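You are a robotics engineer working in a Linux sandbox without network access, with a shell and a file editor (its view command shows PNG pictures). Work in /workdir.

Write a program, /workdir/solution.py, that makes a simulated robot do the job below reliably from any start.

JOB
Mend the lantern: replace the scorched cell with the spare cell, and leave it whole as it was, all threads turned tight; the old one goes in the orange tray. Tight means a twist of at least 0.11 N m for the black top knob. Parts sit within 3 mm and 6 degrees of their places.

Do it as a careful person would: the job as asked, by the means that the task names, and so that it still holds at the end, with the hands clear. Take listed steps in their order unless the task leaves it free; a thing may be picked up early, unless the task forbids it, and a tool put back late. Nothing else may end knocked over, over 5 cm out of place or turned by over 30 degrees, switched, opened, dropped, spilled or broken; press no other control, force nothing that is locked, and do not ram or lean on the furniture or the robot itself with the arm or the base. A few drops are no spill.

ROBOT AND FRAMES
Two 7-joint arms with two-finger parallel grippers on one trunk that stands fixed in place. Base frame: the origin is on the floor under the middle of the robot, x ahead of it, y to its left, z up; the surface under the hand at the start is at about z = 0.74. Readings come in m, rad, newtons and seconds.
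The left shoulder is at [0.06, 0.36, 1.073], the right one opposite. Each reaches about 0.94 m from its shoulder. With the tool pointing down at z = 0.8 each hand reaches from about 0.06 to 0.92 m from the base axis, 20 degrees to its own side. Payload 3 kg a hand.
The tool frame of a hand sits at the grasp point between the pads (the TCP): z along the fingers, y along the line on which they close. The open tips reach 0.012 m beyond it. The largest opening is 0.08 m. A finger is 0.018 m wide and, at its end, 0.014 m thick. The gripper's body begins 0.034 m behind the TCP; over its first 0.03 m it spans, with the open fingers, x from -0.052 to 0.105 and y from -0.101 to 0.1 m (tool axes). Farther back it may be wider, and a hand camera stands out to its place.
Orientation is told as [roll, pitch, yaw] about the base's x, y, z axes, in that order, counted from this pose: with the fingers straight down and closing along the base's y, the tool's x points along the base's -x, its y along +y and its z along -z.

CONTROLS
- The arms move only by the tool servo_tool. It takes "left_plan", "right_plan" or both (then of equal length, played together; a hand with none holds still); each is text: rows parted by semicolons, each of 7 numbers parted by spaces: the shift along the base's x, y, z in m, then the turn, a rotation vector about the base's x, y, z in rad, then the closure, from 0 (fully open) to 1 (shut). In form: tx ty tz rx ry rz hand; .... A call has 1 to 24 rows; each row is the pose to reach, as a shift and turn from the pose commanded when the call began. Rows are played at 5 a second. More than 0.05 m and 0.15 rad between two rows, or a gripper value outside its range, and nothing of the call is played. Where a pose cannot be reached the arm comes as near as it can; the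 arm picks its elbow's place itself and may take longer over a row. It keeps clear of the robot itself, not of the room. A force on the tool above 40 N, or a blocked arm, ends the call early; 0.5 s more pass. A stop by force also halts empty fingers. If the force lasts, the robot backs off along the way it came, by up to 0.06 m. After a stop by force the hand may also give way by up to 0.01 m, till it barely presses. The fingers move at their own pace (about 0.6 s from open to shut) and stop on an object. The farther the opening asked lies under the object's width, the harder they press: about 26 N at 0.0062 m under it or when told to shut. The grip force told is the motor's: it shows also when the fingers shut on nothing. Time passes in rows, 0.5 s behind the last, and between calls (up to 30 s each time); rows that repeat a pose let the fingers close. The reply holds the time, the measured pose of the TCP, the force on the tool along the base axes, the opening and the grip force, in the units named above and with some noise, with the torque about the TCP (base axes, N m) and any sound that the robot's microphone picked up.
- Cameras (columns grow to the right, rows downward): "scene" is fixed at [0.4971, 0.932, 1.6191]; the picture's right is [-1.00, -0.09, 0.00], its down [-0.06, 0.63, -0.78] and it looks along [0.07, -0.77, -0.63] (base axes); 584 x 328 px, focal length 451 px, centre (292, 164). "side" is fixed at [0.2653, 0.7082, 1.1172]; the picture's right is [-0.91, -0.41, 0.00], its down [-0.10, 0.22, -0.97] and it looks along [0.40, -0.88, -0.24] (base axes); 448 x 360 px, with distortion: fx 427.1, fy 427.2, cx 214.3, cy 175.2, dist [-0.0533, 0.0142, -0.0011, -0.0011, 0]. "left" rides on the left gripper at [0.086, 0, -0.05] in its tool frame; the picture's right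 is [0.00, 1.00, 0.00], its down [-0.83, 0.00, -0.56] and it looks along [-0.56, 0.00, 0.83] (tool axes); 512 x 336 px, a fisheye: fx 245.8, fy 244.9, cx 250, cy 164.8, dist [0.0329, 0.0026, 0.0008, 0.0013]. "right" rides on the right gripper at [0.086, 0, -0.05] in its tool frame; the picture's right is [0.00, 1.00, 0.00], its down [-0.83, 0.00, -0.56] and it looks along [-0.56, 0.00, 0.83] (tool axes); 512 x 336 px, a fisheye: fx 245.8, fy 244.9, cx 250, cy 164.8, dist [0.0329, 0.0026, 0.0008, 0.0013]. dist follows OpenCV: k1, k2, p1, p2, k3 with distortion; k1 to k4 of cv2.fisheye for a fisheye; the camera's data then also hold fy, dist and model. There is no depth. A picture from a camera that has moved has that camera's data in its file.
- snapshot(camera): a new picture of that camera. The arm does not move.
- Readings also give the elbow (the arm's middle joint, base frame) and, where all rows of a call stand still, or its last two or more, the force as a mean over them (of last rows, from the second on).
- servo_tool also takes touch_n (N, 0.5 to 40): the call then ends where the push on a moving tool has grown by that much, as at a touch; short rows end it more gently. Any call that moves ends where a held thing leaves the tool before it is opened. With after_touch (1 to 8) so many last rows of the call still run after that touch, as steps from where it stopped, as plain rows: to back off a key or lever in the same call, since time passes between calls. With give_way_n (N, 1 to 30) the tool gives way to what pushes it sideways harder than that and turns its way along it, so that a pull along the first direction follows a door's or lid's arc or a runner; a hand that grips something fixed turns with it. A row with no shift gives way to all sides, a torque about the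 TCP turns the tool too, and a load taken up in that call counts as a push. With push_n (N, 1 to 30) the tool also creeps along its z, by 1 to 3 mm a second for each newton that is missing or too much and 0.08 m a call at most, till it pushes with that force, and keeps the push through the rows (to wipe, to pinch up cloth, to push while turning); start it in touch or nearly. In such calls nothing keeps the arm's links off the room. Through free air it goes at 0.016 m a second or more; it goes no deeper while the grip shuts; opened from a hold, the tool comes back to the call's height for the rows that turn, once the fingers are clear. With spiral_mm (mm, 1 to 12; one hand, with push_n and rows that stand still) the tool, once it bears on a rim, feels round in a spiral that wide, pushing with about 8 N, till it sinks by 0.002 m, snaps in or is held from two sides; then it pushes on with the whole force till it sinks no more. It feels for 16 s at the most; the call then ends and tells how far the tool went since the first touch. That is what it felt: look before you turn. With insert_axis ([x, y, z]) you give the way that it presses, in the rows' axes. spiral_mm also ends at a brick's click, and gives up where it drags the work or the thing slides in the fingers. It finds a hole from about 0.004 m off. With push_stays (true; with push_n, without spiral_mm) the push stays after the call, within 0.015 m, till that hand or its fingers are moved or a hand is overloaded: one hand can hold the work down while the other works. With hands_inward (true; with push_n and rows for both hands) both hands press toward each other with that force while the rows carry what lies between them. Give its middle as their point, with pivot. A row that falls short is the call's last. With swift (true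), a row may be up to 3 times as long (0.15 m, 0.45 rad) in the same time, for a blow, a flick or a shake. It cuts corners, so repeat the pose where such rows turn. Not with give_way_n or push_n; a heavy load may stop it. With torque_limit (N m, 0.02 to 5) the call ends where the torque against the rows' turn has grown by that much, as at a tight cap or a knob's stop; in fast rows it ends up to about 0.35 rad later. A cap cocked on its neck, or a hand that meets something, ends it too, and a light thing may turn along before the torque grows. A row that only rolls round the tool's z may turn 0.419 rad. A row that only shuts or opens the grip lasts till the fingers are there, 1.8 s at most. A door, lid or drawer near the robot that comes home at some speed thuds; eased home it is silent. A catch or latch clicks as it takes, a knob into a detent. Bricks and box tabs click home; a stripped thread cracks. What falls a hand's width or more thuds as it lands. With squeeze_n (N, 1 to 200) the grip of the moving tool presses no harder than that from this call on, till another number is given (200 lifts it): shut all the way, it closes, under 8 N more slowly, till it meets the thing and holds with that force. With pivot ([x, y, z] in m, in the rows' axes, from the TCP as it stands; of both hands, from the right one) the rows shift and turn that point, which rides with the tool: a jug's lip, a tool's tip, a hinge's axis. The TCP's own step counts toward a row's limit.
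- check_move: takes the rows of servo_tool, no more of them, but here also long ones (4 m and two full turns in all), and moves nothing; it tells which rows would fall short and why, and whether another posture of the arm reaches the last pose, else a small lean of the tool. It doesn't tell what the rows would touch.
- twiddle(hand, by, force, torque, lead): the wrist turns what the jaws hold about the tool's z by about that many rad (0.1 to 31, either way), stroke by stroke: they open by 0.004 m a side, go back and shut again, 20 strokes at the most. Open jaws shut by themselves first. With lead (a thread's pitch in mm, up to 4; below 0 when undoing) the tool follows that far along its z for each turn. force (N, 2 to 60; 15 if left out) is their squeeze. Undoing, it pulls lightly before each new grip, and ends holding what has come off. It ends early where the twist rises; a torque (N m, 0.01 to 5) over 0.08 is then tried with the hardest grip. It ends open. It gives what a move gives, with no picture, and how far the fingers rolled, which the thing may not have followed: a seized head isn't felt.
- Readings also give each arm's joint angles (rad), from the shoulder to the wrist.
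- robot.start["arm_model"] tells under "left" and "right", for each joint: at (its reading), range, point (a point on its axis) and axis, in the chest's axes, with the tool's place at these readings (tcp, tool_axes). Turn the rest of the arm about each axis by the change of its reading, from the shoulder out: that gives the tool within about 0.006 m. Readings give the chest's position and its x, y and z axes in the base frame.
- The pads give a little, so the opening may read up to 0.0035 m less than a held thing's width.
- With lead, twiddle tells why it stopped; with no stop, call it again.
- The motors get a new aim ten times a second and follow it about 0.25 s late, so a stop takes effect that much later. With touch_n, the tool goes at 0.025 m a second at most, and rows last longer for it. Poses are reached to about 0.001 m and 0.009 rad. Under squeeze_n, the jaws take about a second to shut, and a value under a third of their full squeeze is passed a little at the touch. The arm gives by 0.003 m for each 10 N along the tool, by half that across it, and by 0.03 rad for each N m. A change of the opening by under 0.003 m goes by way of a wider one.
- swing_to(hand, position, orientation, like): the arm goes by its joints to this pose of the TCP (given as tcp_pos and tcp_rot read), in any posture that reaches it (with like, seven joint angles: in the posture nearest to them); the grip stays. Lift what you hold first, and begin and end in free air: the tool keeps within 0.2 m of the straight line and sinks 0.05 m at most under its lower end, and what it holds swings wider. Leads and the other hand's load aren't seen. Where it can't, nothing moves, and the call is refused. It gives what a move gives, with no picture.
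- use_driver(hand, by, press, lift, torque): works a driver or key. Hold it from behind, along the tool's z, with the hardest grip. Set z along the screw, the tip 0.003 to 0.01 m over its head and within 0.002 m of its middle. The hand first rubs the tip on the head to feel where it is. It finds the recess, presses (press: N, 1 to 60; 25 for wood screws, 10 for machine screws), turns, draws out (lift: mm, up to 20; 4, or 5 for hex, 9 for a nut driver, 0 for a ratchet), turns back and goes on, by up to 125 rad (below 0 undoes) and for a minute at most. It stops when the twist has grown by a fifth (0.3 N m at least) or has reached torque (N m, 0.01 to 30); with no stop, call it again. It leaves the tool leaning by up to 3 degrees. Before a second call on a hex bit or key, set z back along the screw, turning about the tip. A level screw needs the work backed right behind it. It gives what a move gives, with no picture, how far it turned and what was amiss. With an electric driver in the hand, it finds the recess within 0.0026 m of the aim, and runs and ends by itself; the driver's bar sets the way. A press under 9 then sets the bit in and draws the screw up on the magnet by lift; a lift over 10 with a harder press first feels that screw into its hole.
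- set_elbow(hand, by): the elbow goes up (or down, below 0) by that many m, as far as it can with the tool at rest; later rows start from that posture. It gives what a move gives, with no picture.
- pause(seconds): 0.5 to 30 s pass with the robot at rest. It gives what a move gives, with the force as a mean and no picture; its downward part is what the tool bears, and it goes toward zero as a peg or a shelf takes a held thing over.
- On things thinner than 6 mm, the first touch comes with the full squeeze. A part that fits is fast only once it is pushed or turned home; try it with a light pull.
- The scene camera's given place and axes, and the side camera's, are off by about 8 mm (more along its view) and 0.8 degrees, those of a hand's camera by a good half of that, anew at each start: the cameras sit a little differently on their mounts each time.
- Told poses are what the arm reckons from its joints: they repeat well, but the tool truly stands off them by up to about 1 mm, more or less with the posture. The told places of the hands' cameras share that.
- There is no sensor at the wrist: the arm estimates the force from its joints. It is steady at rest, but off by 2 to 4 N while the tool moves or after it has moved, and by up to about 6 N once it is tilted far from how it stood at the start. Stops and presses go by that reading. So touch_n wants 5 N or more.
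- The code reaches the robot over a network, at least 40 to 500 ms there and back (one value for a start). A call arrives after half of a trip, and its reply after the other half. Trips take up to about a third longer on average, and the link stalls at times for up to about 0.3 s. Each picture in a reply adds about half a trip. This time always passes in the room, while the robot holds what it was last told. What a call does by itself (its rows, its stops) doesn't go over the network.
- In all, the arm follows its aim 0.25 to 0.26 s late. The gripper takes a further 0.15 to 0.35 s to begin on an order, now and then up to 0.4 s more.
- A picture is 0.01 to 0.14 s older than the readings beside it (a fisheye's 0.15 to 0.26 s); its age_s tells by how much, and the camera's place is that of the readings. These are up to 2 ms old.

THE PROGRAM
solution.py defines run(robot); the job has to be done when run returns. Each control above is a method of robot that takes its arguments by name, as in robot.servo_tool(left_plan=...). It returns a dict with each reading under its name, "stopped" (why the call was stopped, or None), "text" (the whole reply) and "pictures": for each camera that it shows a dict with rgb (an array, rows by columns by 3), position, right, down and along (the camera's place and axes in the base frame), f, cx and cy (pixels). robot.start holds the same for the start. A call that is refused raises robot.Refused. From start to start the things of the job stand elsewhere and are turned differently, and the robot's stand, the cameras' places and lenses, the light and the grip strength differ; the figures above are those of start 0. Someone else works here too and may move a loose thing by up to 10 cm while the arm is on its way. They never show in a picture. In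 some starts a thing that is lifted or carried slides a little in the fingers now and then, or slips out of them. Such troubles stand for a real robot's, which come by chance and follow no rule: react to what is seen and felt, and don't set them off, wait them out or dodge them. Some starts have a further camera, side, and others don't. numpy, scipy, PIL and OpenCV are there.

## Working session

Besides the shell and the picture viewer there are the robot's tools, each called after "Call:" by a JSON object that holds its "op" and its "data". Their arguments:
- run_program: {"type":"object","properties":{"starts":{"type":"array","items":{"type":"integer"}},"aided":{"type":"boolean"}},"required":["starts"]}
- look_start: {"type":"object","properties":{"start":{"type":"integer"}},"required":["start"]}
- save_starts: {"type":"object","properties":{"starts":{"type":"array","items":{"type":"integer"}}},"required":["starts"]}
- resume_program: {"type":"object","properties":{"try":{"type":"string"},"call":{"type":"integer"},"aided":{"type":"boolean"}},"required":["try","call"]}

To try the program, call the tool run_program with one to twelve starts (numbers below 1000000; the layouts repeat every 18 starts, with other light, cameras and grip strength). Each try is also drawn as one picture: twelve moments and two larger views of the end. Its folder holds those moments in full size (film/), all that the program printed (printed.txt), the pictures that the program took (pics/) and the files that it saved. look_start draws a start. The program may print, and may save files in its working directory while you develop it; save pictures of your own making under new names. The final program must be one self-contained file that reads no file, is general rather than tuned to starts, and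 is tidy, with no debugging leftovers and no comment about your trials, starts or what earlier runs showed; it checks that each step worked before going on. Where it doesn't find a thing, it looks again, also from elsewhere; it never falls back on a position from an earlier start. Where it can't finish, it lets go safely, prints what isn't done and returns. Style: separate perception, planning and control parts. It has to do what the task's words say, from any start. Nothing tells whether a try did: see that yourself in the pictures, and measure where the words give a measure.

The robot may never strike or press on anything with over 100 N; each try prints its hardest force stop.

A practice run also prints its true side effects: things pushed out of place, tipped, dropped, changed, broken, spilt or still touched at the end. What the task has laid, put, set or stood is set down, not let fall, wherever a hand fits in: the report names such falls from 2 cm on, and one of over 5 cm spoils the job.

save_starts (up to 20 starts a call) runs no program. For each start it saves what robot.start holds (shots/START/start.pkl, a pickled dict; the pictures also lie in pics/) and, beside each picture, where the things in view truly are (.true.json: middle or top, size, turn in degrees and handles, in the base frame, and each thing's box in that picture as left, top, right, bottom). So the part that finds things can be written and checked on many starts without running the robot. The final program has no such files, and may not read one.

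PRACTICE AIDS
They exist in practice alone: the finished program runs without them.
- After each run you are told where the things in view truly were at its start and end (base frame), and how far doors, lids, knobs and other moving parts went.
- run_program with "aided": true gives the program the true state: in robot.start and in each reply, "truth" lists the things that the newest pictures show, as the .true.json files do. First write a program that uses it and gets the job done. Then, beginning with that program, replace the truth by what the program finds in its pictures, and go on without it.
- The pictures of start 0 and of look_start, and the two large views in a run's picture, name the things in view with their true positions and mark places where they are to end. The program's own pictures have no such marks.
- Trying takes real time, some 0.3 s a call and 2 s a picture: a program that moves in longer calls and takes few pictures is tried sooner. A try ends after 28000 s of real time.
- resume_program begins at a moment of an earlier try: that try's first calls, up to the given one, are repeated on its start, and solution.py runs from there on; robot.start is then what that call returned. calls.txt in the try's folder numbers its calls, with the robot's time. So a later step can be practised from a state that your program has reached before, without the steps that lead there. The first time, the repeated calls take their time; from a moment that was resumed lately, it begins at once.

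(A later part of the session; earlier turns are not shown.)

View /workdir/v/r3.png

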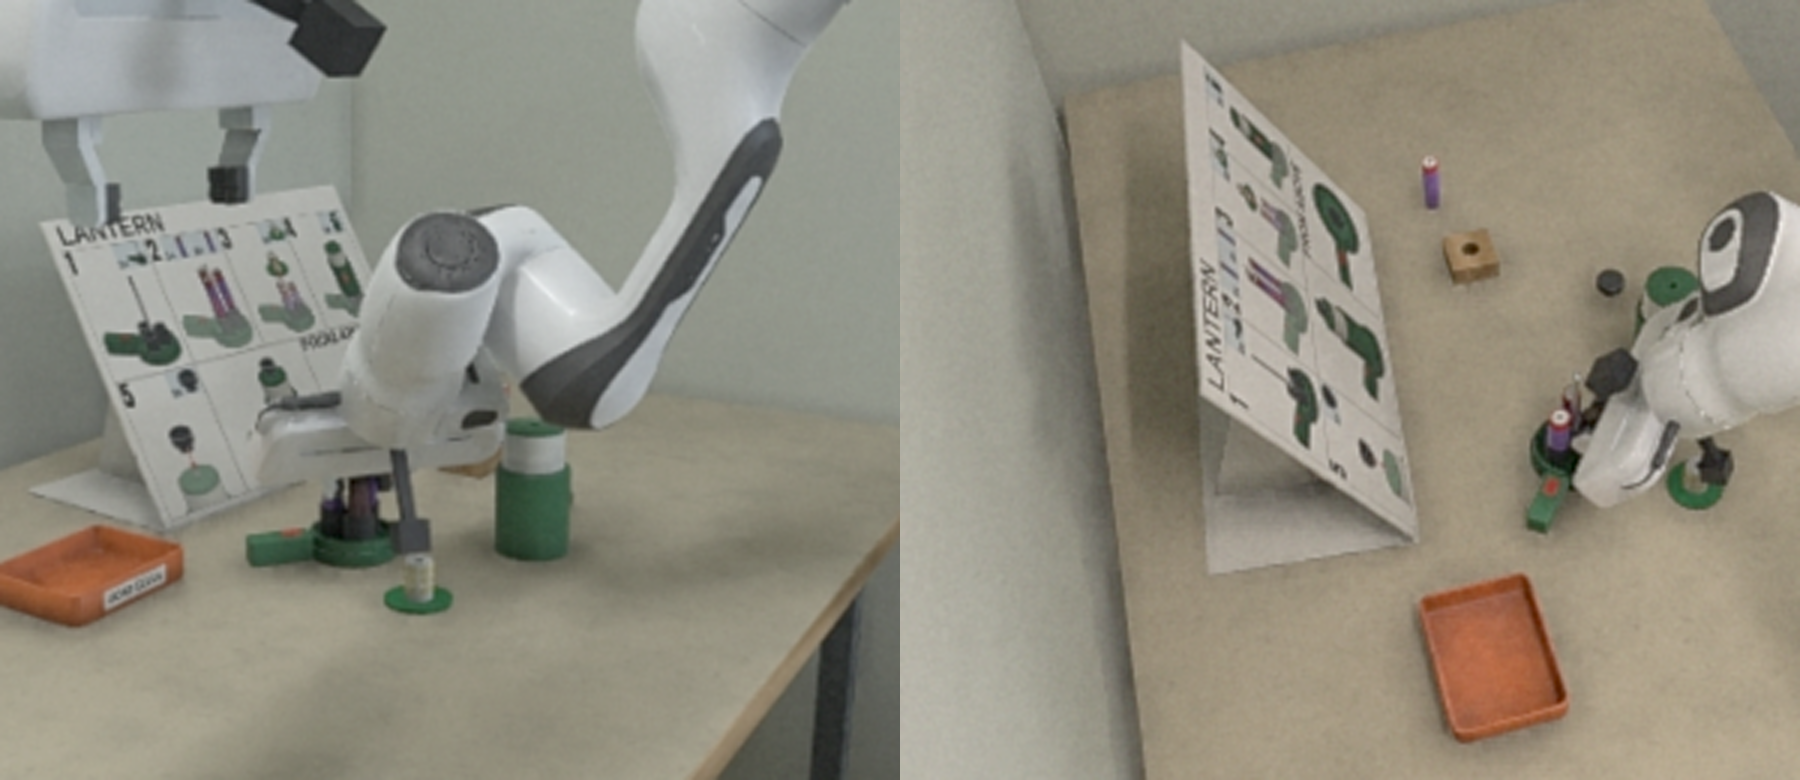

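```bash
mkdir -p /workdir/dev && cd /workdir/dev && cat > q1.py <<'E'
import numpy as np, cv2, pickle, math, time
from scipy.spatial.transform import Rotation as Rot
DOWN=np.diag([-1.,1.,-1.]); T=0.74
SH={'left':np.array([0.06,0.36,1.073]),'right':np.array([0.06,-0.36,1.073])}
def att(yaw,lean=0.): return Rot.from_euler('yz',[-lean,yaw]).as_matrix()@DOWN
def wrap(a): return (a+np.pi)%(2*np.pi)-np.pi
def uv(a): return np.array([np.cos(a),np.sin(a),0.])
UP=np.array([0,0,1.])
class Stop(Exception): pass
class Arm:
    calls=0
    def __init__(s,robot,side):
        s.r=robot; s.side=side; s.yaw=0.; s.closure=0.; s.read(robot.start)
    def read(s,o):
        h=s.side; s.o=o
        s.pos=np.array(o[h+'_tcp_pos'],float); s.axes=Rot.from_euler('xyz',o[h+'_tcp_rot']).as_matrix()@DOWN
        y=s.axes[:,1]; s.yaw+=wrap(math.atan2(-y[0],y[1])-s.yaw); s.lean=math.asin(-s.axes[2,0])
        s.width=o[h+'_width']; s.F=np.array(o[h+'_wrist_force']); s.Tq=np.array(o[h+'_ft_torque']); s.stopped=o.get('stopped')
    def play(s,rows,yaw=None,**k):
        Arm.calls+=1
        if Arm.calls>450: raise Stop('calls')
        o=s.r.servo_tool(**{s.side+'_plan':';'.join(' '.join('%.5f'%v for v in r) for r in rows)},**k)
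        if yaw is not None and not o['stopped']: s.yaw=yaw
        s.read(o)
        if 'out of reach' in o['text']: print('   REACH',s.pos)
        extra=[l for l in o['text'].split('\n') if any(w in l for w in ('sound','heard','thud','click','crack'))]
        if extra: print('   SOUND',extra)
        if s.stopped and 'touch_n' not in k: print('   STOPPED',s.stopped,s.pos)
        return o
    def move(s,pos=None,yaw=None,lean=None,width=None,step=0.03,turn=0.095,**k):
        pos=s.pos.copy() if pos is None else np.array(pos,float); yaw=s.yaw if yaw is None else yaw; lean=s.lean if lean is None else lean
        if width is not None: s.closure=1-width/0.08
        for _ in range(8):
            p0,y0,l0=s.pos,s.yaw,s.lean
            n=max(np.linalg.norm(pos-p0)/step,math.hypot(yaw-y0,lean-l0)/turn)
            parts=int(np.ceil(max(n,1e-9)/23)); n=int(np.ceil(max(n/parts,1e-9)))
            u=np.arange(1,n+1)/n
            if 'touch_n' not in k: u=u*u*(3-2*u)
            u=np.r_[u,1.]/parts
            rows=[np.r_[(pos-p0)*f,Rot.from_matrix(att(y0+(yaw-y0)*f,l0+(lean-l0)*f)@s.axes.T).as_rotvec(),s.closure] for f in u]
            s.play(rows,yaw=y0+(yaw-y0)/parts,**k)
            if s.stopped or parts==1: break
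        return not s.stopped
    def grip(s,width,**k):
        s.closure=1-width/0.08; s.play([np.r_[np.zeros(6),s.closure]],**k)
    def tip(s,local): return s.pos+s.axes@local
    def align(s,local,target,yaw,lean):
        errs=[]
        for i in range(3):
            e=target-s.tip(local); errs.append((e*1000).round(1).tolist())
            if np.linalg.norm(e[:2])<0.0004 and abs(e[2])<0.001: break
            s.play([np.r_[e,0,0,0,s.closure]])
        return errs
    def touch(s,z,f=6):
        s.move([s.pos[0],s.pos[1],z],step=0.003,touch_n=f); return s.stopped
def spheres(pos,yaw,lean,side,width=0.05):
    A=att(yaw,lean); w=width/2
    L=[(0,sg*(w+.007),.002,.012) for sg in(-1,1)]+[(0,sg*(w+.015),-.02,.014) for sg in(-1,1)]
    L+=[(0,y,-.066,.036) for y in(-.07,-.035,0,.035,.07)]+[(.09,0,-.055,.024),(.05,0,-.065,.018),(0,0,-.13,.055),(0,0,-.2,.058)]
    L=np.array(L); C=pos+L[:,:3]@A.T
    d=SH[side]-C[-1]; d-=A[:,2]*(d@A[:,2]); d/=np.linalg.norm(d)
    return np.vstack([np.c_[C,L[:,3]],np.r_[C[-1]+.088*d,.072]])
def clearance(S,O):
    if not len(O): return 1.
    O=np.array(O); h=np.hypot(S[:,None,0]-O[:,0],S[:,None,1]-O[:,1])-O[:,2]; v=S[:,None,2]-O[:,3]
    return (np.hypot(np.maximum(h,0),np.maximum(v,0))-S[:,3:4]).min()
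def reach(pos,yaw,lean,side): return np.linalg.norm(spheres(pos,yaw,lean,side)[-1,:3]-SH[side])
NAME=dict(knob='black top knob',hood='lantern hood',deck='white lamp deck',old='scorched cell',spare='spare cell',tray='orange tray',foot='green lantern foot',stand='spare cell stand',leaf='lantern leaflet')
DIM=dict(knob=(.015,.02,.015),hood=(.032,.11,.095),deck=(.026,.034,.024),old=(.009,.065,.058),spare=(.009,.065,.058))
LEAN=math.radians(35)
class Job:
    def __init__(s,robot):
        s.r=robot; s.R=Arm(robot,'right'); s.L=Arm(robot,'left'); s.n=0; s.tr={}; s.learn(robot.start); s.keep=[]; s.spot={}
    def learn(s,o):
        t=o['truth']; t=t['things'] if isinstance(t,dict) else t
        s.seen={a['name']:a for a in t}
        for k,a in s.seen.items():
            if k in s.tr and 'centre' in a and k!='purple cell' and np.linalg.norm(np.array(a['centre'])-s.tr[k]['centre'])>0.004 and k in (NAME['tray'],NAME['foot'],NAME['stand'],NAME['spare']): print('   MOVED',k,s.tr[k]['centre'],a['centre'],a['yaw'])
        s.tr.update(s.seen)
    def snap(s,name,arm=None,show=()):
        arm=arm or s.R
        o=s.r.snapshot(camera=arm.side); p=o['pictures'][arm.side]; s.n+=1; s.learn(o)
        pickle.dump((p,dict(truth=o['truth'],side=arm.side,pos=arm.pos,axes=arm.axes,width=arm.width,all=s.tr)),open('p%03d_%s.pkl'%(s.n,name),'wb'))
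        msg=''
        for k in show:
            a=s.seen.get(NAME[k])
            if a is None: msg+=' %s unseen'%k
            elif k=='foot': msg+=' foot %s yaw %s'%(s.axis().round(4)[:2],a['yaw'])
            else: msg+=' %s %s yaw %s tilt %s inhand %s'%(k,a['centre'],a['yaw'],a.get('tilt'),(1000*arm.axes.T@(a['centre']-arm.pos)).round(1))
        print('t%.0f c%d p%03d %s w=%.4f F=%s'%(arm.o['t'],Arm.calls,s.n,name,arm.width,arm.F),msg)
    def c(s,k): return np.array(s.tr[NAME[k]]['centre'],float)
    def fyaw(s): return math.radians(s.tr[NAME['foot']]['yaw'])
    def axis(s):
        p=s.c('foot')+0.026*uv(s.fyaw()); p[2]=T; return p
    def obstacles(s,skip=(),lantern=True):
        O=[]
        if lantern: a=s.axis(); O+=[(a[0],a[1],.04,.885)]+[(*(a-r*uv(s.fyaw()))[:2],.016,.77) for r in(.05,.08)]
        for k in('knob','hood','deck','old','spare'):
            if k not in skip and NAME[k] in s.tr and (k=='spare' or k in s.spot): p=s.spot.get(k,s.c(k)); O.append((p[0],p[1],DIM[k][0],T+DIM[k][1]))
        if NAME['stand'] in s.tr: O.append((*s.c('stand')[:2],.036,.765))
        if 'tray' not in skip: O.append((*s.c('tray')[:2],.082,.77))
        if NAME['leaf'] in s.tr:
            y=math.radians(s.tr[NAME['leaf']]['yaw'])
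            O+=[(*(s.c('leaf')+u*uv(y)+v*uv(y+np.pi/2))[:2],.012,T+.02+(v+.096)*1.6) for u in np.linspace(-.21,.21,22) for v in np.linspace(-.09,.09,10)]
        return O
    def choose(s,k,lean=0.,both=False):
        O=s.obstacles(skip=(k,)); best=None; a=s.axis(); r,h,gz=DIM[k]
        for x in np.arange(.42,.8,.02):
            for y in np.arange(-.54,.2,.02):
                p=np.array([x,y,T+gz]); me=[(x,y,r,T+h)]
                if reach(p+.1*UP,0,lean,'right')>.68 or (both and reach(p,0,lean,'left')>.68): continue
                c=min([clearance(spheres(p,0,lean,'right',.07),O),clearance(np.array([[x,y,T,r+.02]]),O)]+[clearance(S,me) for S in s.keep])
                sc=min(c,.035)-.05*np.hypot(x-a[0],y-a[1])
                if best is None or sc>best[0]: best=(sc,c,p)
        print('spot',k,best); return best[2]
    def travel(s,arm,pos,yaw,lean,z,width=None):
        z=max(z,pos[2])
        if arm.pos[2]<z-.005: arm.move([*arm.pos[:2],z])
        arm.move([pos[0],pos[1],z],yaw,lean,width)
        if pos[2]<z-.002: arm.move(pos,yaw,lean)
    def look(s,target,yaw,lean,d,off=0.):
        A=att(yaw,lean); ray=np.array([-math.sin(.6+off),0,math.cos(.6+off)])
        return target-A@(np.array([.086,0,-.05])+d*ray)
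    def pick(s,k,gz,w,z):
        R=s.R; p=s.c(k); p[2]=gz
        s.travel(R,p+.05*UP,0,0,z,width=.08); s.snap(k+'_hover',show=[k,'foot'])
        p=s.c(k); p[2]=gz
        R.move(p+.03*UP,0,0,width=w); R.move(p,0,0); R.align(np.zeros(3),p,0,0); s.snap(k+'_around',show=[k])
        R.grip(0); s.snap(k+'_gripped',show=[k])
    def park(s,k,z,w):
        R=s.R; p=s.choose(k); R.move([*R.pos[:2],z],0,0); s.snap(k+'_lifted',show=[k,'foot'])
        s.travel(R,p+.02*UP,0,0,z); s.snap(k+'_carried',show=[k])
        print('   touch',R.touch(p[2]-.008),R.pos[2]-p[2]); R.grip(w); s.spot[k]=p; s.keep.append(spheres(p,0,0,'right',.07))
        R.move(p+.05*UP,0,0); s.snap(k+'_parked',show=[k])
    def insert(s,k,arm,target,yaw,lean,free,local):
        """target: seat of the part's base; free: height over the seat at which it first can touch"""
        print('   align',arm.align(local,target+(free+.004)*UP,yaw,lean))
        for i,(dx,dy) in enumerate([(0,0),(1,0),(-1,0),(0,1),(0,-1),(1,1),(-1,-1)]):
            if i: arm.move(arm.pos+.004*UP,yaw,lean); arm.align(local,target+(free+.004)*UP+[dx*.0012,dy*.0012,0],yaw,lean)
            st=arm.touch(arm.pos[2]-free-.009); h=arm.tip(local)[2]-target[2]
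            print('   insert',k,(dx,dy),bool(st),'h %.1f'%(h*1e3),'xy',((arm.tip(local)-target)[:2]*1e3).round(1),arm.F)
            if h<(.003 if k!='knob' else .1): return True
        return False
    def stroke(s,a,press,lead=0.,opening=.04,back=True,rate=.4,**k):
        R=s.R; n=int(np.ceil(abs(a)/rate)); g=1-opening/.08
        rows=[[0,0,0,0,0,0,1],[0,0,-press,0,0,0,1]]+[[0,0,-press,0,0,a*i/n,1] for i in range(1,n+1)]
        if back: rows+=[[0,0,lead,0,0,a,1],[0,0,lead,0,0,a,g]]+[[0,0,lead,0,0,a*(n-i)/n,g] for i in range(1,n+1)]
        else: rows+=[[0,0,lead,0,0,a,1]]
        R.closure=g if back else 1
        R.play(np.array(rows,float),yaw=R.yaw+(0 if back else a),**k)
    def cellpose(s,c,az): return np.array([c[0],c[1],c[2]+.0325-.007])+.004*uv(az),wrap(az-np.pi)
    def pick_cell(s,k,arm,az,z):
        p,yaw=s.cellpose(s.c(k),az)
        s.travel(arm,p+.05*UP+.03*uv(az),yaw,LEAN,z,width=.032 if arm is s.R and k=='old' else .05); s.snap(k+'_hover',arm,show=[k,'foot'])
        p,yaw=s.cellpose(s.c(k),az)
        arm.move(p+.025*UP+.005*uv(az),yaw,LEAN); arm.move(p,yaw,LEAN); arm.align(np.zeros(3),p,yaw,LEAN); s.snap(k+'_around',arm,show=[k])
        arm.grip(0); s.snap(k+'_gripped',arm,show=[k])
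        return arm.axes.T@(s.c(k)-.0325*UP-arm.pos)
    def best_az(s,k,side):
        O=s.obstacles(skip=(k,)); out=[]
        for az in np.radians(np.arange(100,261,10)):
            p,yaw=s.cellpose(s.c(k),az)
            if reach(p,yaw,LEAN,side)>.7: continue
            c=min(clearance(spheres(q,yaw,LEAN,side),O) for q in(p,p+.05*UP+.03*uv(az)))
            out.append((min(c,.03)-.005*abs(az-np.pi),c,az))
        print('az',k,max(out)); return max(out)[2]
    def to_tray(s,arm):
        t=s.c('tray'); d=t-SH[arm.side]; phi=math.atan2(d[1],d[0]); L=math.radians(38)
        p=t-.024*uv(phi); p[2]=.772
        arm.move([*arm.pos[:2],.96]); mid=p-.1*uv(phi); mid[2]=.98
        arm.move(mid,phi,0); s.snap('tray_look',arm,show=['old','tray']); arm.move(mid,phi+np.pi,0)
        t=s.c('tray'); p=t-.024*uv(phi); p[2]=.772
        arm.move(p+.1*UP,phi+np.pi,-L); s.snap('tray_over',arm,show=['old','tray'])
        arm.move(p+.02*UP); print('   touch',arm.touch(.767),arm.pos); s.snap('tray_down',arm,show=['old'])
        arm.grip(.03); arm.move(p+.1*UP); s.snap('tray_done',arm,show=['old'])
        arm.move(mid,phi+np.pi,0); arm.move(mid,0,0)
    def go(s):
        R,L=s.R,s.L
        home=np.array([.42,.42,1.1]); L.move(home,0,0)
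        s.learn(s.r.snapshot(camera='scene'))
        for i,y in enumerate((-.35,0.)):
            R.move([.6,y,1.08],0,0); s.snap('survey%d'%i,show=['foot'])
        a=s.axis()+.08*UP
        for i,(yaw,lean,d,off) in enumerate([(-1.2,0,.22,0),(0,-.35,.2,.1),(0,.2,.2,-.1),(1.1,0,.22,-.3),(2.2,-.1,.2,.1)]):
            p=s.look(a,yaw,lean,d,off); p[2]=max(p[2],.93)
            R.move(p,yaw,lean); s.snap('calib%d'%i,show=['foot'])
        y0=-1.1; S=3.7
        p=s.c('knob'); p[2]=.8795
        R.move(p+.05*UP,y0,0,width=.05); s.snap('knob_hover',show=['knob','foot']); p=s.c('knob'); p[2]=.8795
        R.move(p,y0,0); print(R.align(np.zeros(3),p,y0,0))
        for i in range(10):
            s.stroke(S,.004 if i==0 else .001,lead=.00059); s.snap('un%d'%i,show=['knob','foot'])
            p=s.c('knob'); p[2]=.8795+.00059*(i+1); R.align(np.zeros(3),p,y0,0)
        s.stroke(S,0,lead=.0006,back=False); s.snap('un_last',show=['knob','foot'])
        R.move(R.pos+.005*UP); s.snap('un_pull',show=['knob','foot'])
        if s.c('foot')[2]>.808: raise Stop('still on')
        R.move(R.pos+.03*UP); R.move(yaw=0)
        s.keep=[]
        for az in np.radians([100,130,160,190,220,250]):
            p,yaw=s.cellpose(s.axis()+.017*uv(az)+.0465*UP,az); s.keep.append(spheres(p,yaw,LEAN,'right'))
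        azs=s.best_az('spare','right'); p,yaw=s.cellpose(s.c('spare'),azs); s.keep.append(spheres(p,yaw,LEAN,'right'))
        s.park('knob',.92,.05)
        s.pick('hood',.849,.075,.92); s.park('hood',.985,.075)
        s.pick('deck',.843,.05,.92); s.park('deck',.92,.05)
        s.travel(R,s.axis()+[0.03,0,.19],0,0,.93); s.snap('cells',show=['old','foot'])
        d=s.c('old')-s.axis(); az=math.atan2(d[1],d[0]); print('SCORCHED at',(math.degrees(az-s.fyaw()))%360,'az',math.degrees(az)%360)
        slot=round((az-s.fyaw()-np.pi/6)/(2*np.pi/3))*2*np.pi/3+np.pi/6; az=(s.fyaw()+slot)%(2*np.pi)
        if not 1.6<az<4.5: raise Stop('azimuth')
        local=s.pick_cell('old',R,az,.95)
        R.move(R.pos+.045*UP); s.snap('old_lifted',show=['old','foot']); R.move(R.pos+.03*uv(az)+.02*UP)
        if np.linalg.norm((s.c('tray')-SH['right'])[:2])<.9: s.to_tray(R)
        else:
            s.keep=[]; p=s.choose('old',LEAN,True); s.travel(R,p+.02*UP,0,LEAN,.96); s.snap('old_carried',show=['old'])
            print('   touch',R.touch(p[2]-.008)); R.grip(.04); R.move(R.pos+.05*UP); s.snap('old_parked',show=['old'])
            s.travel(R,np.array([.45,-.42,1.08]),0,0,1.0)
            s.pick_cell('old',L,s.best_az('old','left'),1.0); L.move(L.pos+.04*UP); s.snap('old_lifted',L,show=['old']); s.to_tray(L); L.move(home,0,0)
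        local=s.pick_cell('spare',R,s.best_az('spare','right'),.97)
        R.move(R.pos+.04*UP); s.snap('spare_lifted',show=['spare'])
        def seat():
            az=s.fyaw()+slot; return s.axis()+.017*uv(az)+.014*UP,wrap(az-np.pi),az
        t,yaw,az=seat(); p=t-att(yaw,LEAN)@local
        s.travel(R,p+.045*UP+.03*uv(az),yaw,LEAN,.96); s.snap('spare_near',show=['spare','foot'])
        R.move(p+.036*UP,yaw,LEAN); s.snap('spare_over',show=['spare','foot'])
        t,yaw,az=seat(); local=R.axes.T@(s.c('spare')-.0325*UP-R.pos)
        ok=s.insert('spare',R,t,yaw,LEAN,.028,local); s.snap('spare_in',show=['spare','foot'])
        if not ok: raise Stop('cell')
        R.grip(.03); R.move(R.pos+.03*UP+.008*uv(az)); R.move(R.pos+.03*UP+.03*uv(az)); s.snap('spare_left',show=['spare','foot'])
        for k,zs,free,w,z in(('deck',.819,.052,.05,.92),('hood',.754,.117,.075,.985),('knob',.864,.007,.05,.92)):
            s.pick(k,T+DIM[k][2],w,.95); R.move(R.pos+.03*UP); s.snap(k+'_lifted2',show=[k]); del s.spot[k]
            yaw=0 if k!='knob' else y0+S
            a=s.axis(); s.travel(R,np.array([a[0],a[1],zs+DIM[k][2]+free+.008]),yaw,0,z); s.snap(k+'_over',show=[k,'foot'])
            local=R.axes.T@(s.c(k)-DIM[k][1]/2*UP-R.pos); t=s.axis(); t[2]=zs
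            if k=='hood': free=.02; R.move([*R.pos[:2],zs+DIM[k][2]+.026]); s.snap('hood_over2',show=[k,'foot'])
            ok=s.insert(k,R,t,yaw,0,free,local); s.snap(k+'_in',show=[k,'foot'])
            if not ok: raise Stop(k)
            if k!='knob': R.grip(w); R.move([*R.pos[:2],.92]); s.snap(k+'_on',show=[k,'foot'])
        z0=s.c('knob')[2]
        for i in range(14):
            if s.c('knob')[2]<.8752: break
            s.stroke(-S,.001 if i else .0005,lead=-.0006); s.snap('on%d'%i,show=['knob','foot'])
            p=s.c('knob'); p[2]+=.0055; R.align(np.zeros(3),p,y0+S,0)
        f0=s.fyaw(); R.grip(0); R.move(R.pos-.0012*UP)
        for i in range(14):
            if R.yaw<y0: R.move(R.pos+.001*UP); R.grip(.04); R.move(yaw=y0+S); R.grip(0); R.move(R.pos-.0012*UP)
            R.play([[0,0,0,0,0,-.1*j,1] for j in range(1,6)],torque_limit=.2); print('   ',R.stopped,R.yaw,R.Tq,R.F); s.snap('tight%d'%i,show=['knob','foot'])
            if wrap(f0-s.fyaw())>.06: break
        R.grip(.06); R.move(R.pos+.06*UP); s.snap('done',show=['knob','foot']); R.move([.5,-.35,1.08],0,0); s.snap('end')
def run(robot):
    try: Job(robot).go()
    except Stop as e: print('STOP',e)
E
cp q1.py ../solution.py
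```

```text
(no output)
```

Call:
{"op": "run_program", "data": {"starts": [0,9], "aided": true}}

```text
start 0: the program ran to its end; ended at 481 s after 345 calls; force stops 0; side effects: none; picture: runs/014_start0/film.png
truly, at the start (base frame, m): green lantern foot middle [0.567, -0.096, 0.806], turned -142.0 degrees; spare cell middle [0.67, 0.0, 0.772], turned -13.0 degrees; lantern hood middle [0.546, -0.113, 0.809], turned -142.0 degrees; black top knob middle [0.546, -0.113, 0.874], turned -142.0 degrees; scrap top [0.83, 0.174, 0.744], turned -90.0 degrees; spare cell stand middle [0.73, -0.276, 0.752], turned -90.0 degrees; orange tray middle [0.83, 0.174, 0.754], turned -90.0 degrees
truly, at the end (base frame, m): green lantern foot middle [0.567, -0.098, 0.806], turned -145.0 degrees; spare cell middle [0.535, -0.099, 0.786], turned -18.0 degrees; lantern hood middle [0.545, -0.112, 0.809], turned -144.0 degrees; black top knob middle [0.545, -0.113, 0.874], turned 94.0 degrees; scorched cell middle [0.706, 0.206, 0.749], turned 52.0 degrees; scrap top [0.83, 0.174, 0.744], turned -90.0 degrees; spare cell stand middle [0.73, -0.276, 0.752], turned -90.0 degrees
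.2  -0.02] [4.6 0.3 3.2]
t444 c222 p091 tight3 w=0.0275 F=[4.6 0.3 3.2]  knob [0.545, -0.113, 0.875] yaw 20.0 tilt 0 inhand [1.4 0.1 5.3] foot [ 0.5462 -0.1126] yaw -143.0
    None 0.10301400021933649 [-0.06  0.04 -0.1 ] [ 4.3 -1.8  0. ]
t446 c223 p092 tight4 w=0.0275 F=[ 4.3 -1.8  0. ]  knob [0.545, -0.112, 0.875] yaw -9.0 tilt 1 inhand [0.9 0.6 5.2] foot [ 0.545  -0.1133] yaw -144.0
    None -0.3959899999233327 [-0.04  0.11  0.06] [ 0.5 -3.5  3.1]
t447 c224 p093 tight5 w=0.0275 F=[ 0.5 -3.5  3.1]  knob [0.545, -0.112, 0.875] yaw -38.0 tilt 1 inhand [1.4 0.2 5.1] foot [ 0.546  -0.1133] yaw -144.0
    None -0.8939979999976666 [-0.26  0.09 -0.06] [ 1.6 -1.7  0.7]
t449 c225 p094 tight6 w=0.0275 F=[ 1.6 -1.7  0.7]  knob [0.545, -0.112, 0.875] yaw -66.0 tilt 0 inhand [1.6 0.1 4.9] foot [ 0.546  -0.1133] yaw -144.0
    None -1.392 [ 0.17  0.14 -0.01] [ 0.5 -2.2 -0.9]
t451 c226 p095 tight7 w=0.0275 F=[ 0.5 -2.2 -0.9]  knob [0.545, -0.111, 0.875] yaw -95.0 tilt 1 inhand [1.2 0.  5.4] foot [ 0.5447 -0.1119] yaw -145.0
    None 2.098 [-0.12  0.1  -0.01] [ 0.2 -0.3  2. ]
t467 c233 p096 tight8 w=0.0281 F=[ 0.2 -0.3  2. ]  knob [0.545, -0.113, 0.875] yaw -123.0 tilt 0 inhand [0.1 0.4 4.7] foot [ 0.5457 -0.1129] yaw -145.0
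    None 1.5989999999999998 [ 0.    0.   -0.11] [-0.5 -1.5  1.8]
t469 c234 p097 tight9 w=0.0281 F=[-0.5 -1.5  1.8]  knob [0.545, -0.113, 0.874] yaw -152.0 tilt 0 inhand [0.4 0.4 5.7] foot [ 0.5457 -0.1129] yaw -145.0
    None 1.1 [-0.12  0.09  0.05] [ 0.2 -0.4  1.6]
t470 c235 p098 tight10 w=0.0281 F=[ 0.2 -0.4  1.6]  knob [0.545, -0.113, 0.874] yaw 180.0 tilt 0 inhand [0.6 0.4 5.6] foot [ 0.5457 -0.1129] yaw -145.0
    None 0.5989999999999998 [-0.13  0.06 -0.12] [ 1.1 -1.3  2.4]
t472 c236 p099 tight11 w=0.0281 F=[ 1.1 -1.3  2.4]  knob [0.545, -0.113, 0.874] yaw 151.0 tilt 0 inhand [0.9 0.  5.6] foot [ 0.5457 -0.1129] yaw -145.0
    None 0.09900599999900006 [-0.25  0.1  -0.01] [ 1.2 -1.3  0.5]
t474 c237 p100 tight12 w=0.0281 F=[ 1.2 -1.3  0.5]  knob [0.545, -0.112, 0.874] yaw 122.0 tilt 0 inhand [0.7 0.6 5.6] foot [ 0.5457 -0.1129] yaw -145.0
    None -0.3999959999973335 [-0.02  0.09  0.08] [ 0.2 -1.3  2.4]
t475 c238 p101 tight13 w=0.0281 F=[ 0.2 -1.3  2.4]  knob [0.545, -0.112, 0.874] yaw 94.0 tilt 0 inhand [0.8 0.2 5.5] foot [ 0.5457 -0.1129] yaw -145.0
t478 c240 p102 done w=0.0602 F=[ 0.2 -0.5 -2.2]  knob [0.545, -0.113, 0.874] yaw 94.0 tilt 0 inhand [-0.3 -0.6 64.6] foot [ 0.5457 -0.1129] yaw -145.0
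t481 c241 p103 end w=0.0602 F=[ 1.   0.8 -2. ]

start 9: the program ran to its end; ended at 454 s after 324 calls; force stops 0; side effects: none; picture: runs/014_start9/film.png
truly, at the start (base frame, m): green lantern foot middle [0.792, -0.139, 0.806], turned -59.0 degrees; spare cell middle [0.823, -0.388, 0.772], turned 135.0 degrees; lantern hood middle [0.805, -0.161, 0.809], turned -59.0 degrees; black top knob middle [0.805, -0.161, 0.874], turned -59.0 degrees; scrap top [0.83, 0.074, 0.744], turned -90.0 degrees; orange tray middle [0.83, 0.074, 0.754], turned -90.0 degrees
truly, at the end (base frame, m): green lantern foot middle [0.796, -0.138, 0.806], turned -59.0 degrees; spare cell middle [0.795, -0.169, 0.786], turned 125.0 degrees; lantern hood middle [0.81, -0.16, 0.809], turned -63.0 degrees; black top knob middle [0.809, -0.161, 0.874], turned 175.0 degrees; scorched cell middle [0.83, 0.073, 0.753], turned 119.0 degrees; scrap top [0.83, 0.074, 0.744], turned -90.0 degrees; spare cell stand middle [0.73, -0.376, 0.752], turned -90.0 degrees; copper link middle [0.505, 0.65, 0.745], turned -90.0 degrees; black terminal lug middle [0.58, 0.654, 0.76], turned -90.0 degrees
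.5  2.6]
t415 c207 p085 tight3 w=0.0278 F=[ 3.8 -4.5  2.6]  knob [0.809, -0.161, 0.875] yaw 102.0 tilt 0 inhand [ 0.7 -0.   5.1] foot [ 0.8094 -0.1613] yaw -59.0
    None 0.10099999999999998 [ 0.29  0.06 -0.01] [ 1.8 -4.3  2.7]
t417 c208 p086 tight4 w=0.0278 F=[ 1.8 -4.3  2.7]  knob [0.808, -0.161, 0.875] yaw 73.0 tilt 0 inhand [1.6 0.6 4.9] foot [ 0.8094 -0.1613] yaw -59.0
    None -0.3959999999999999 [0.25 0.09 0.  ] [ 1.  -6.2  5.6]
t419 c209 p087 tight5 w=0.0278 F=[ 1.  -6.2  5.6]  knob [0.808, -0.161, 0.875] yaw 44.0 tilt 0 inhand [1.8 0.7 4.9] foot [ 0.808  -0.1615] yaw -60.0
    None -0.8990140002193368 [ 0.12  0.23 -0.05] [ 3.8 -4.8  2.1]
t421 c210 p088 tight6 w=0.0278 F=[ 3.8 -4.8  2.1]  knob [0.808, -0.161, 0.875] yaw 16.0 tilt 0 inhand [ 1.8 -0.3  5. ] foot [ 0.808  -0.1615] yaw -60.0
    None -1.3980250001041625 [ 0.17  0.24 -0.17] [ 0.7 -4.9  1.6]
t423 c211 p089 tight7 w=0.0278 F=[ 0.7 -4.9  1.6]  knob [0.809, -0.161, 0.875] yaw -13.0 tilt 0 inhand [1.3 0.3 4.9] foot [ 0.808  -0.1605] yaw -60.0
    None 2.098 [ 0.11  0.21 -0.03] [ 1.2 -2.7  1.6]
t439 c218 p090 tight8 w=0.0277 F=[ 1.2 -2.7  1.6]  knob [0.809, -0.161, 0.875] yaw -42.0 tilt 0 inhand [0.7 0.3 5.1] foot [ 0.8094 -0.1603] yaw -59.0
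    None 1.5989999999999998 [ 0.27 -0.01 -0.04] [ 1.  -1.9  3.5]
t441 c219 p091 tight9 w=0.0277 F=[ 1.  -1.9  3.5]  knob [0.809, -0.161, 0.874] yaw -71.0 tilt 0 inhand [0.7 0.2 6. ] foot [ 0.8094 -0.1603] yaw -59.0
    None 1.1030000000000002 [0.31 0.16 0.  ] [ 1.2 -1.5  3.5]
t443 c220 p092 tight10 w=0.0277 F=[ 1.2 -1.5  3.5]  knob [0.809, -0.161, 0.874] yaw -99.0 tilt 0 inhand [0.9 0.2 6. ] foot [ 0.8094 -0.1603] yaw -59.0
    None 0.598989999923333 [-0.05 -0.27  0.14] [ 0.8 -2.5  4.7]
t444 c221 p093 tight11 w=0.0277 F=[ 0.8 -2.5  4.7]  knob [0.809, -0.161, 0.874] yaw -128.0 tilt 0 inhand [0.7 0.1 5.7] foot [ 0.8094 -0.1603] yaw -59.0
    None 0.09899399998599989 [0.18 0.04 0.02] [ 1.9 -4.4  4.1]
t446 c222 p094 tight12 w=0.0277 F=[ 1.9 -4.4  4.1]  knob [0.809, -0.161, 0.874] yaw -156.0 tilt 0 inhand [0.5 0.1 5.7] foot [ 0.8094 -0.1603] yaw -59.0
    None -0.4010090000134996 [ 0.07 -0.15  0.13] [ 1.4 -2.2  2.2]
t448 c223 p095 tight13 w=0.0277 F=[ 1.4 -2.2  2.2]  knob [0.809, -0.161, 0.874] yaw 175.0 tilt 0 inhand [0.2 0.3 5.5] foot [ 0.8094 -0.1603] yaw -59.0
t450 c225 p096 done w=0.0597 F=[-0.3 -0.6 -0.8]  knob [0.809, -0.161, 0.874] yaw 175.0 tilt 0 inhand [-0.6 -1.2 64.7] foot [ 0.8094 -0.1603] yaw -59.0
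t454 c226 p097 end w=0.0597 F=[-0.8 -1.2  2.4]
```

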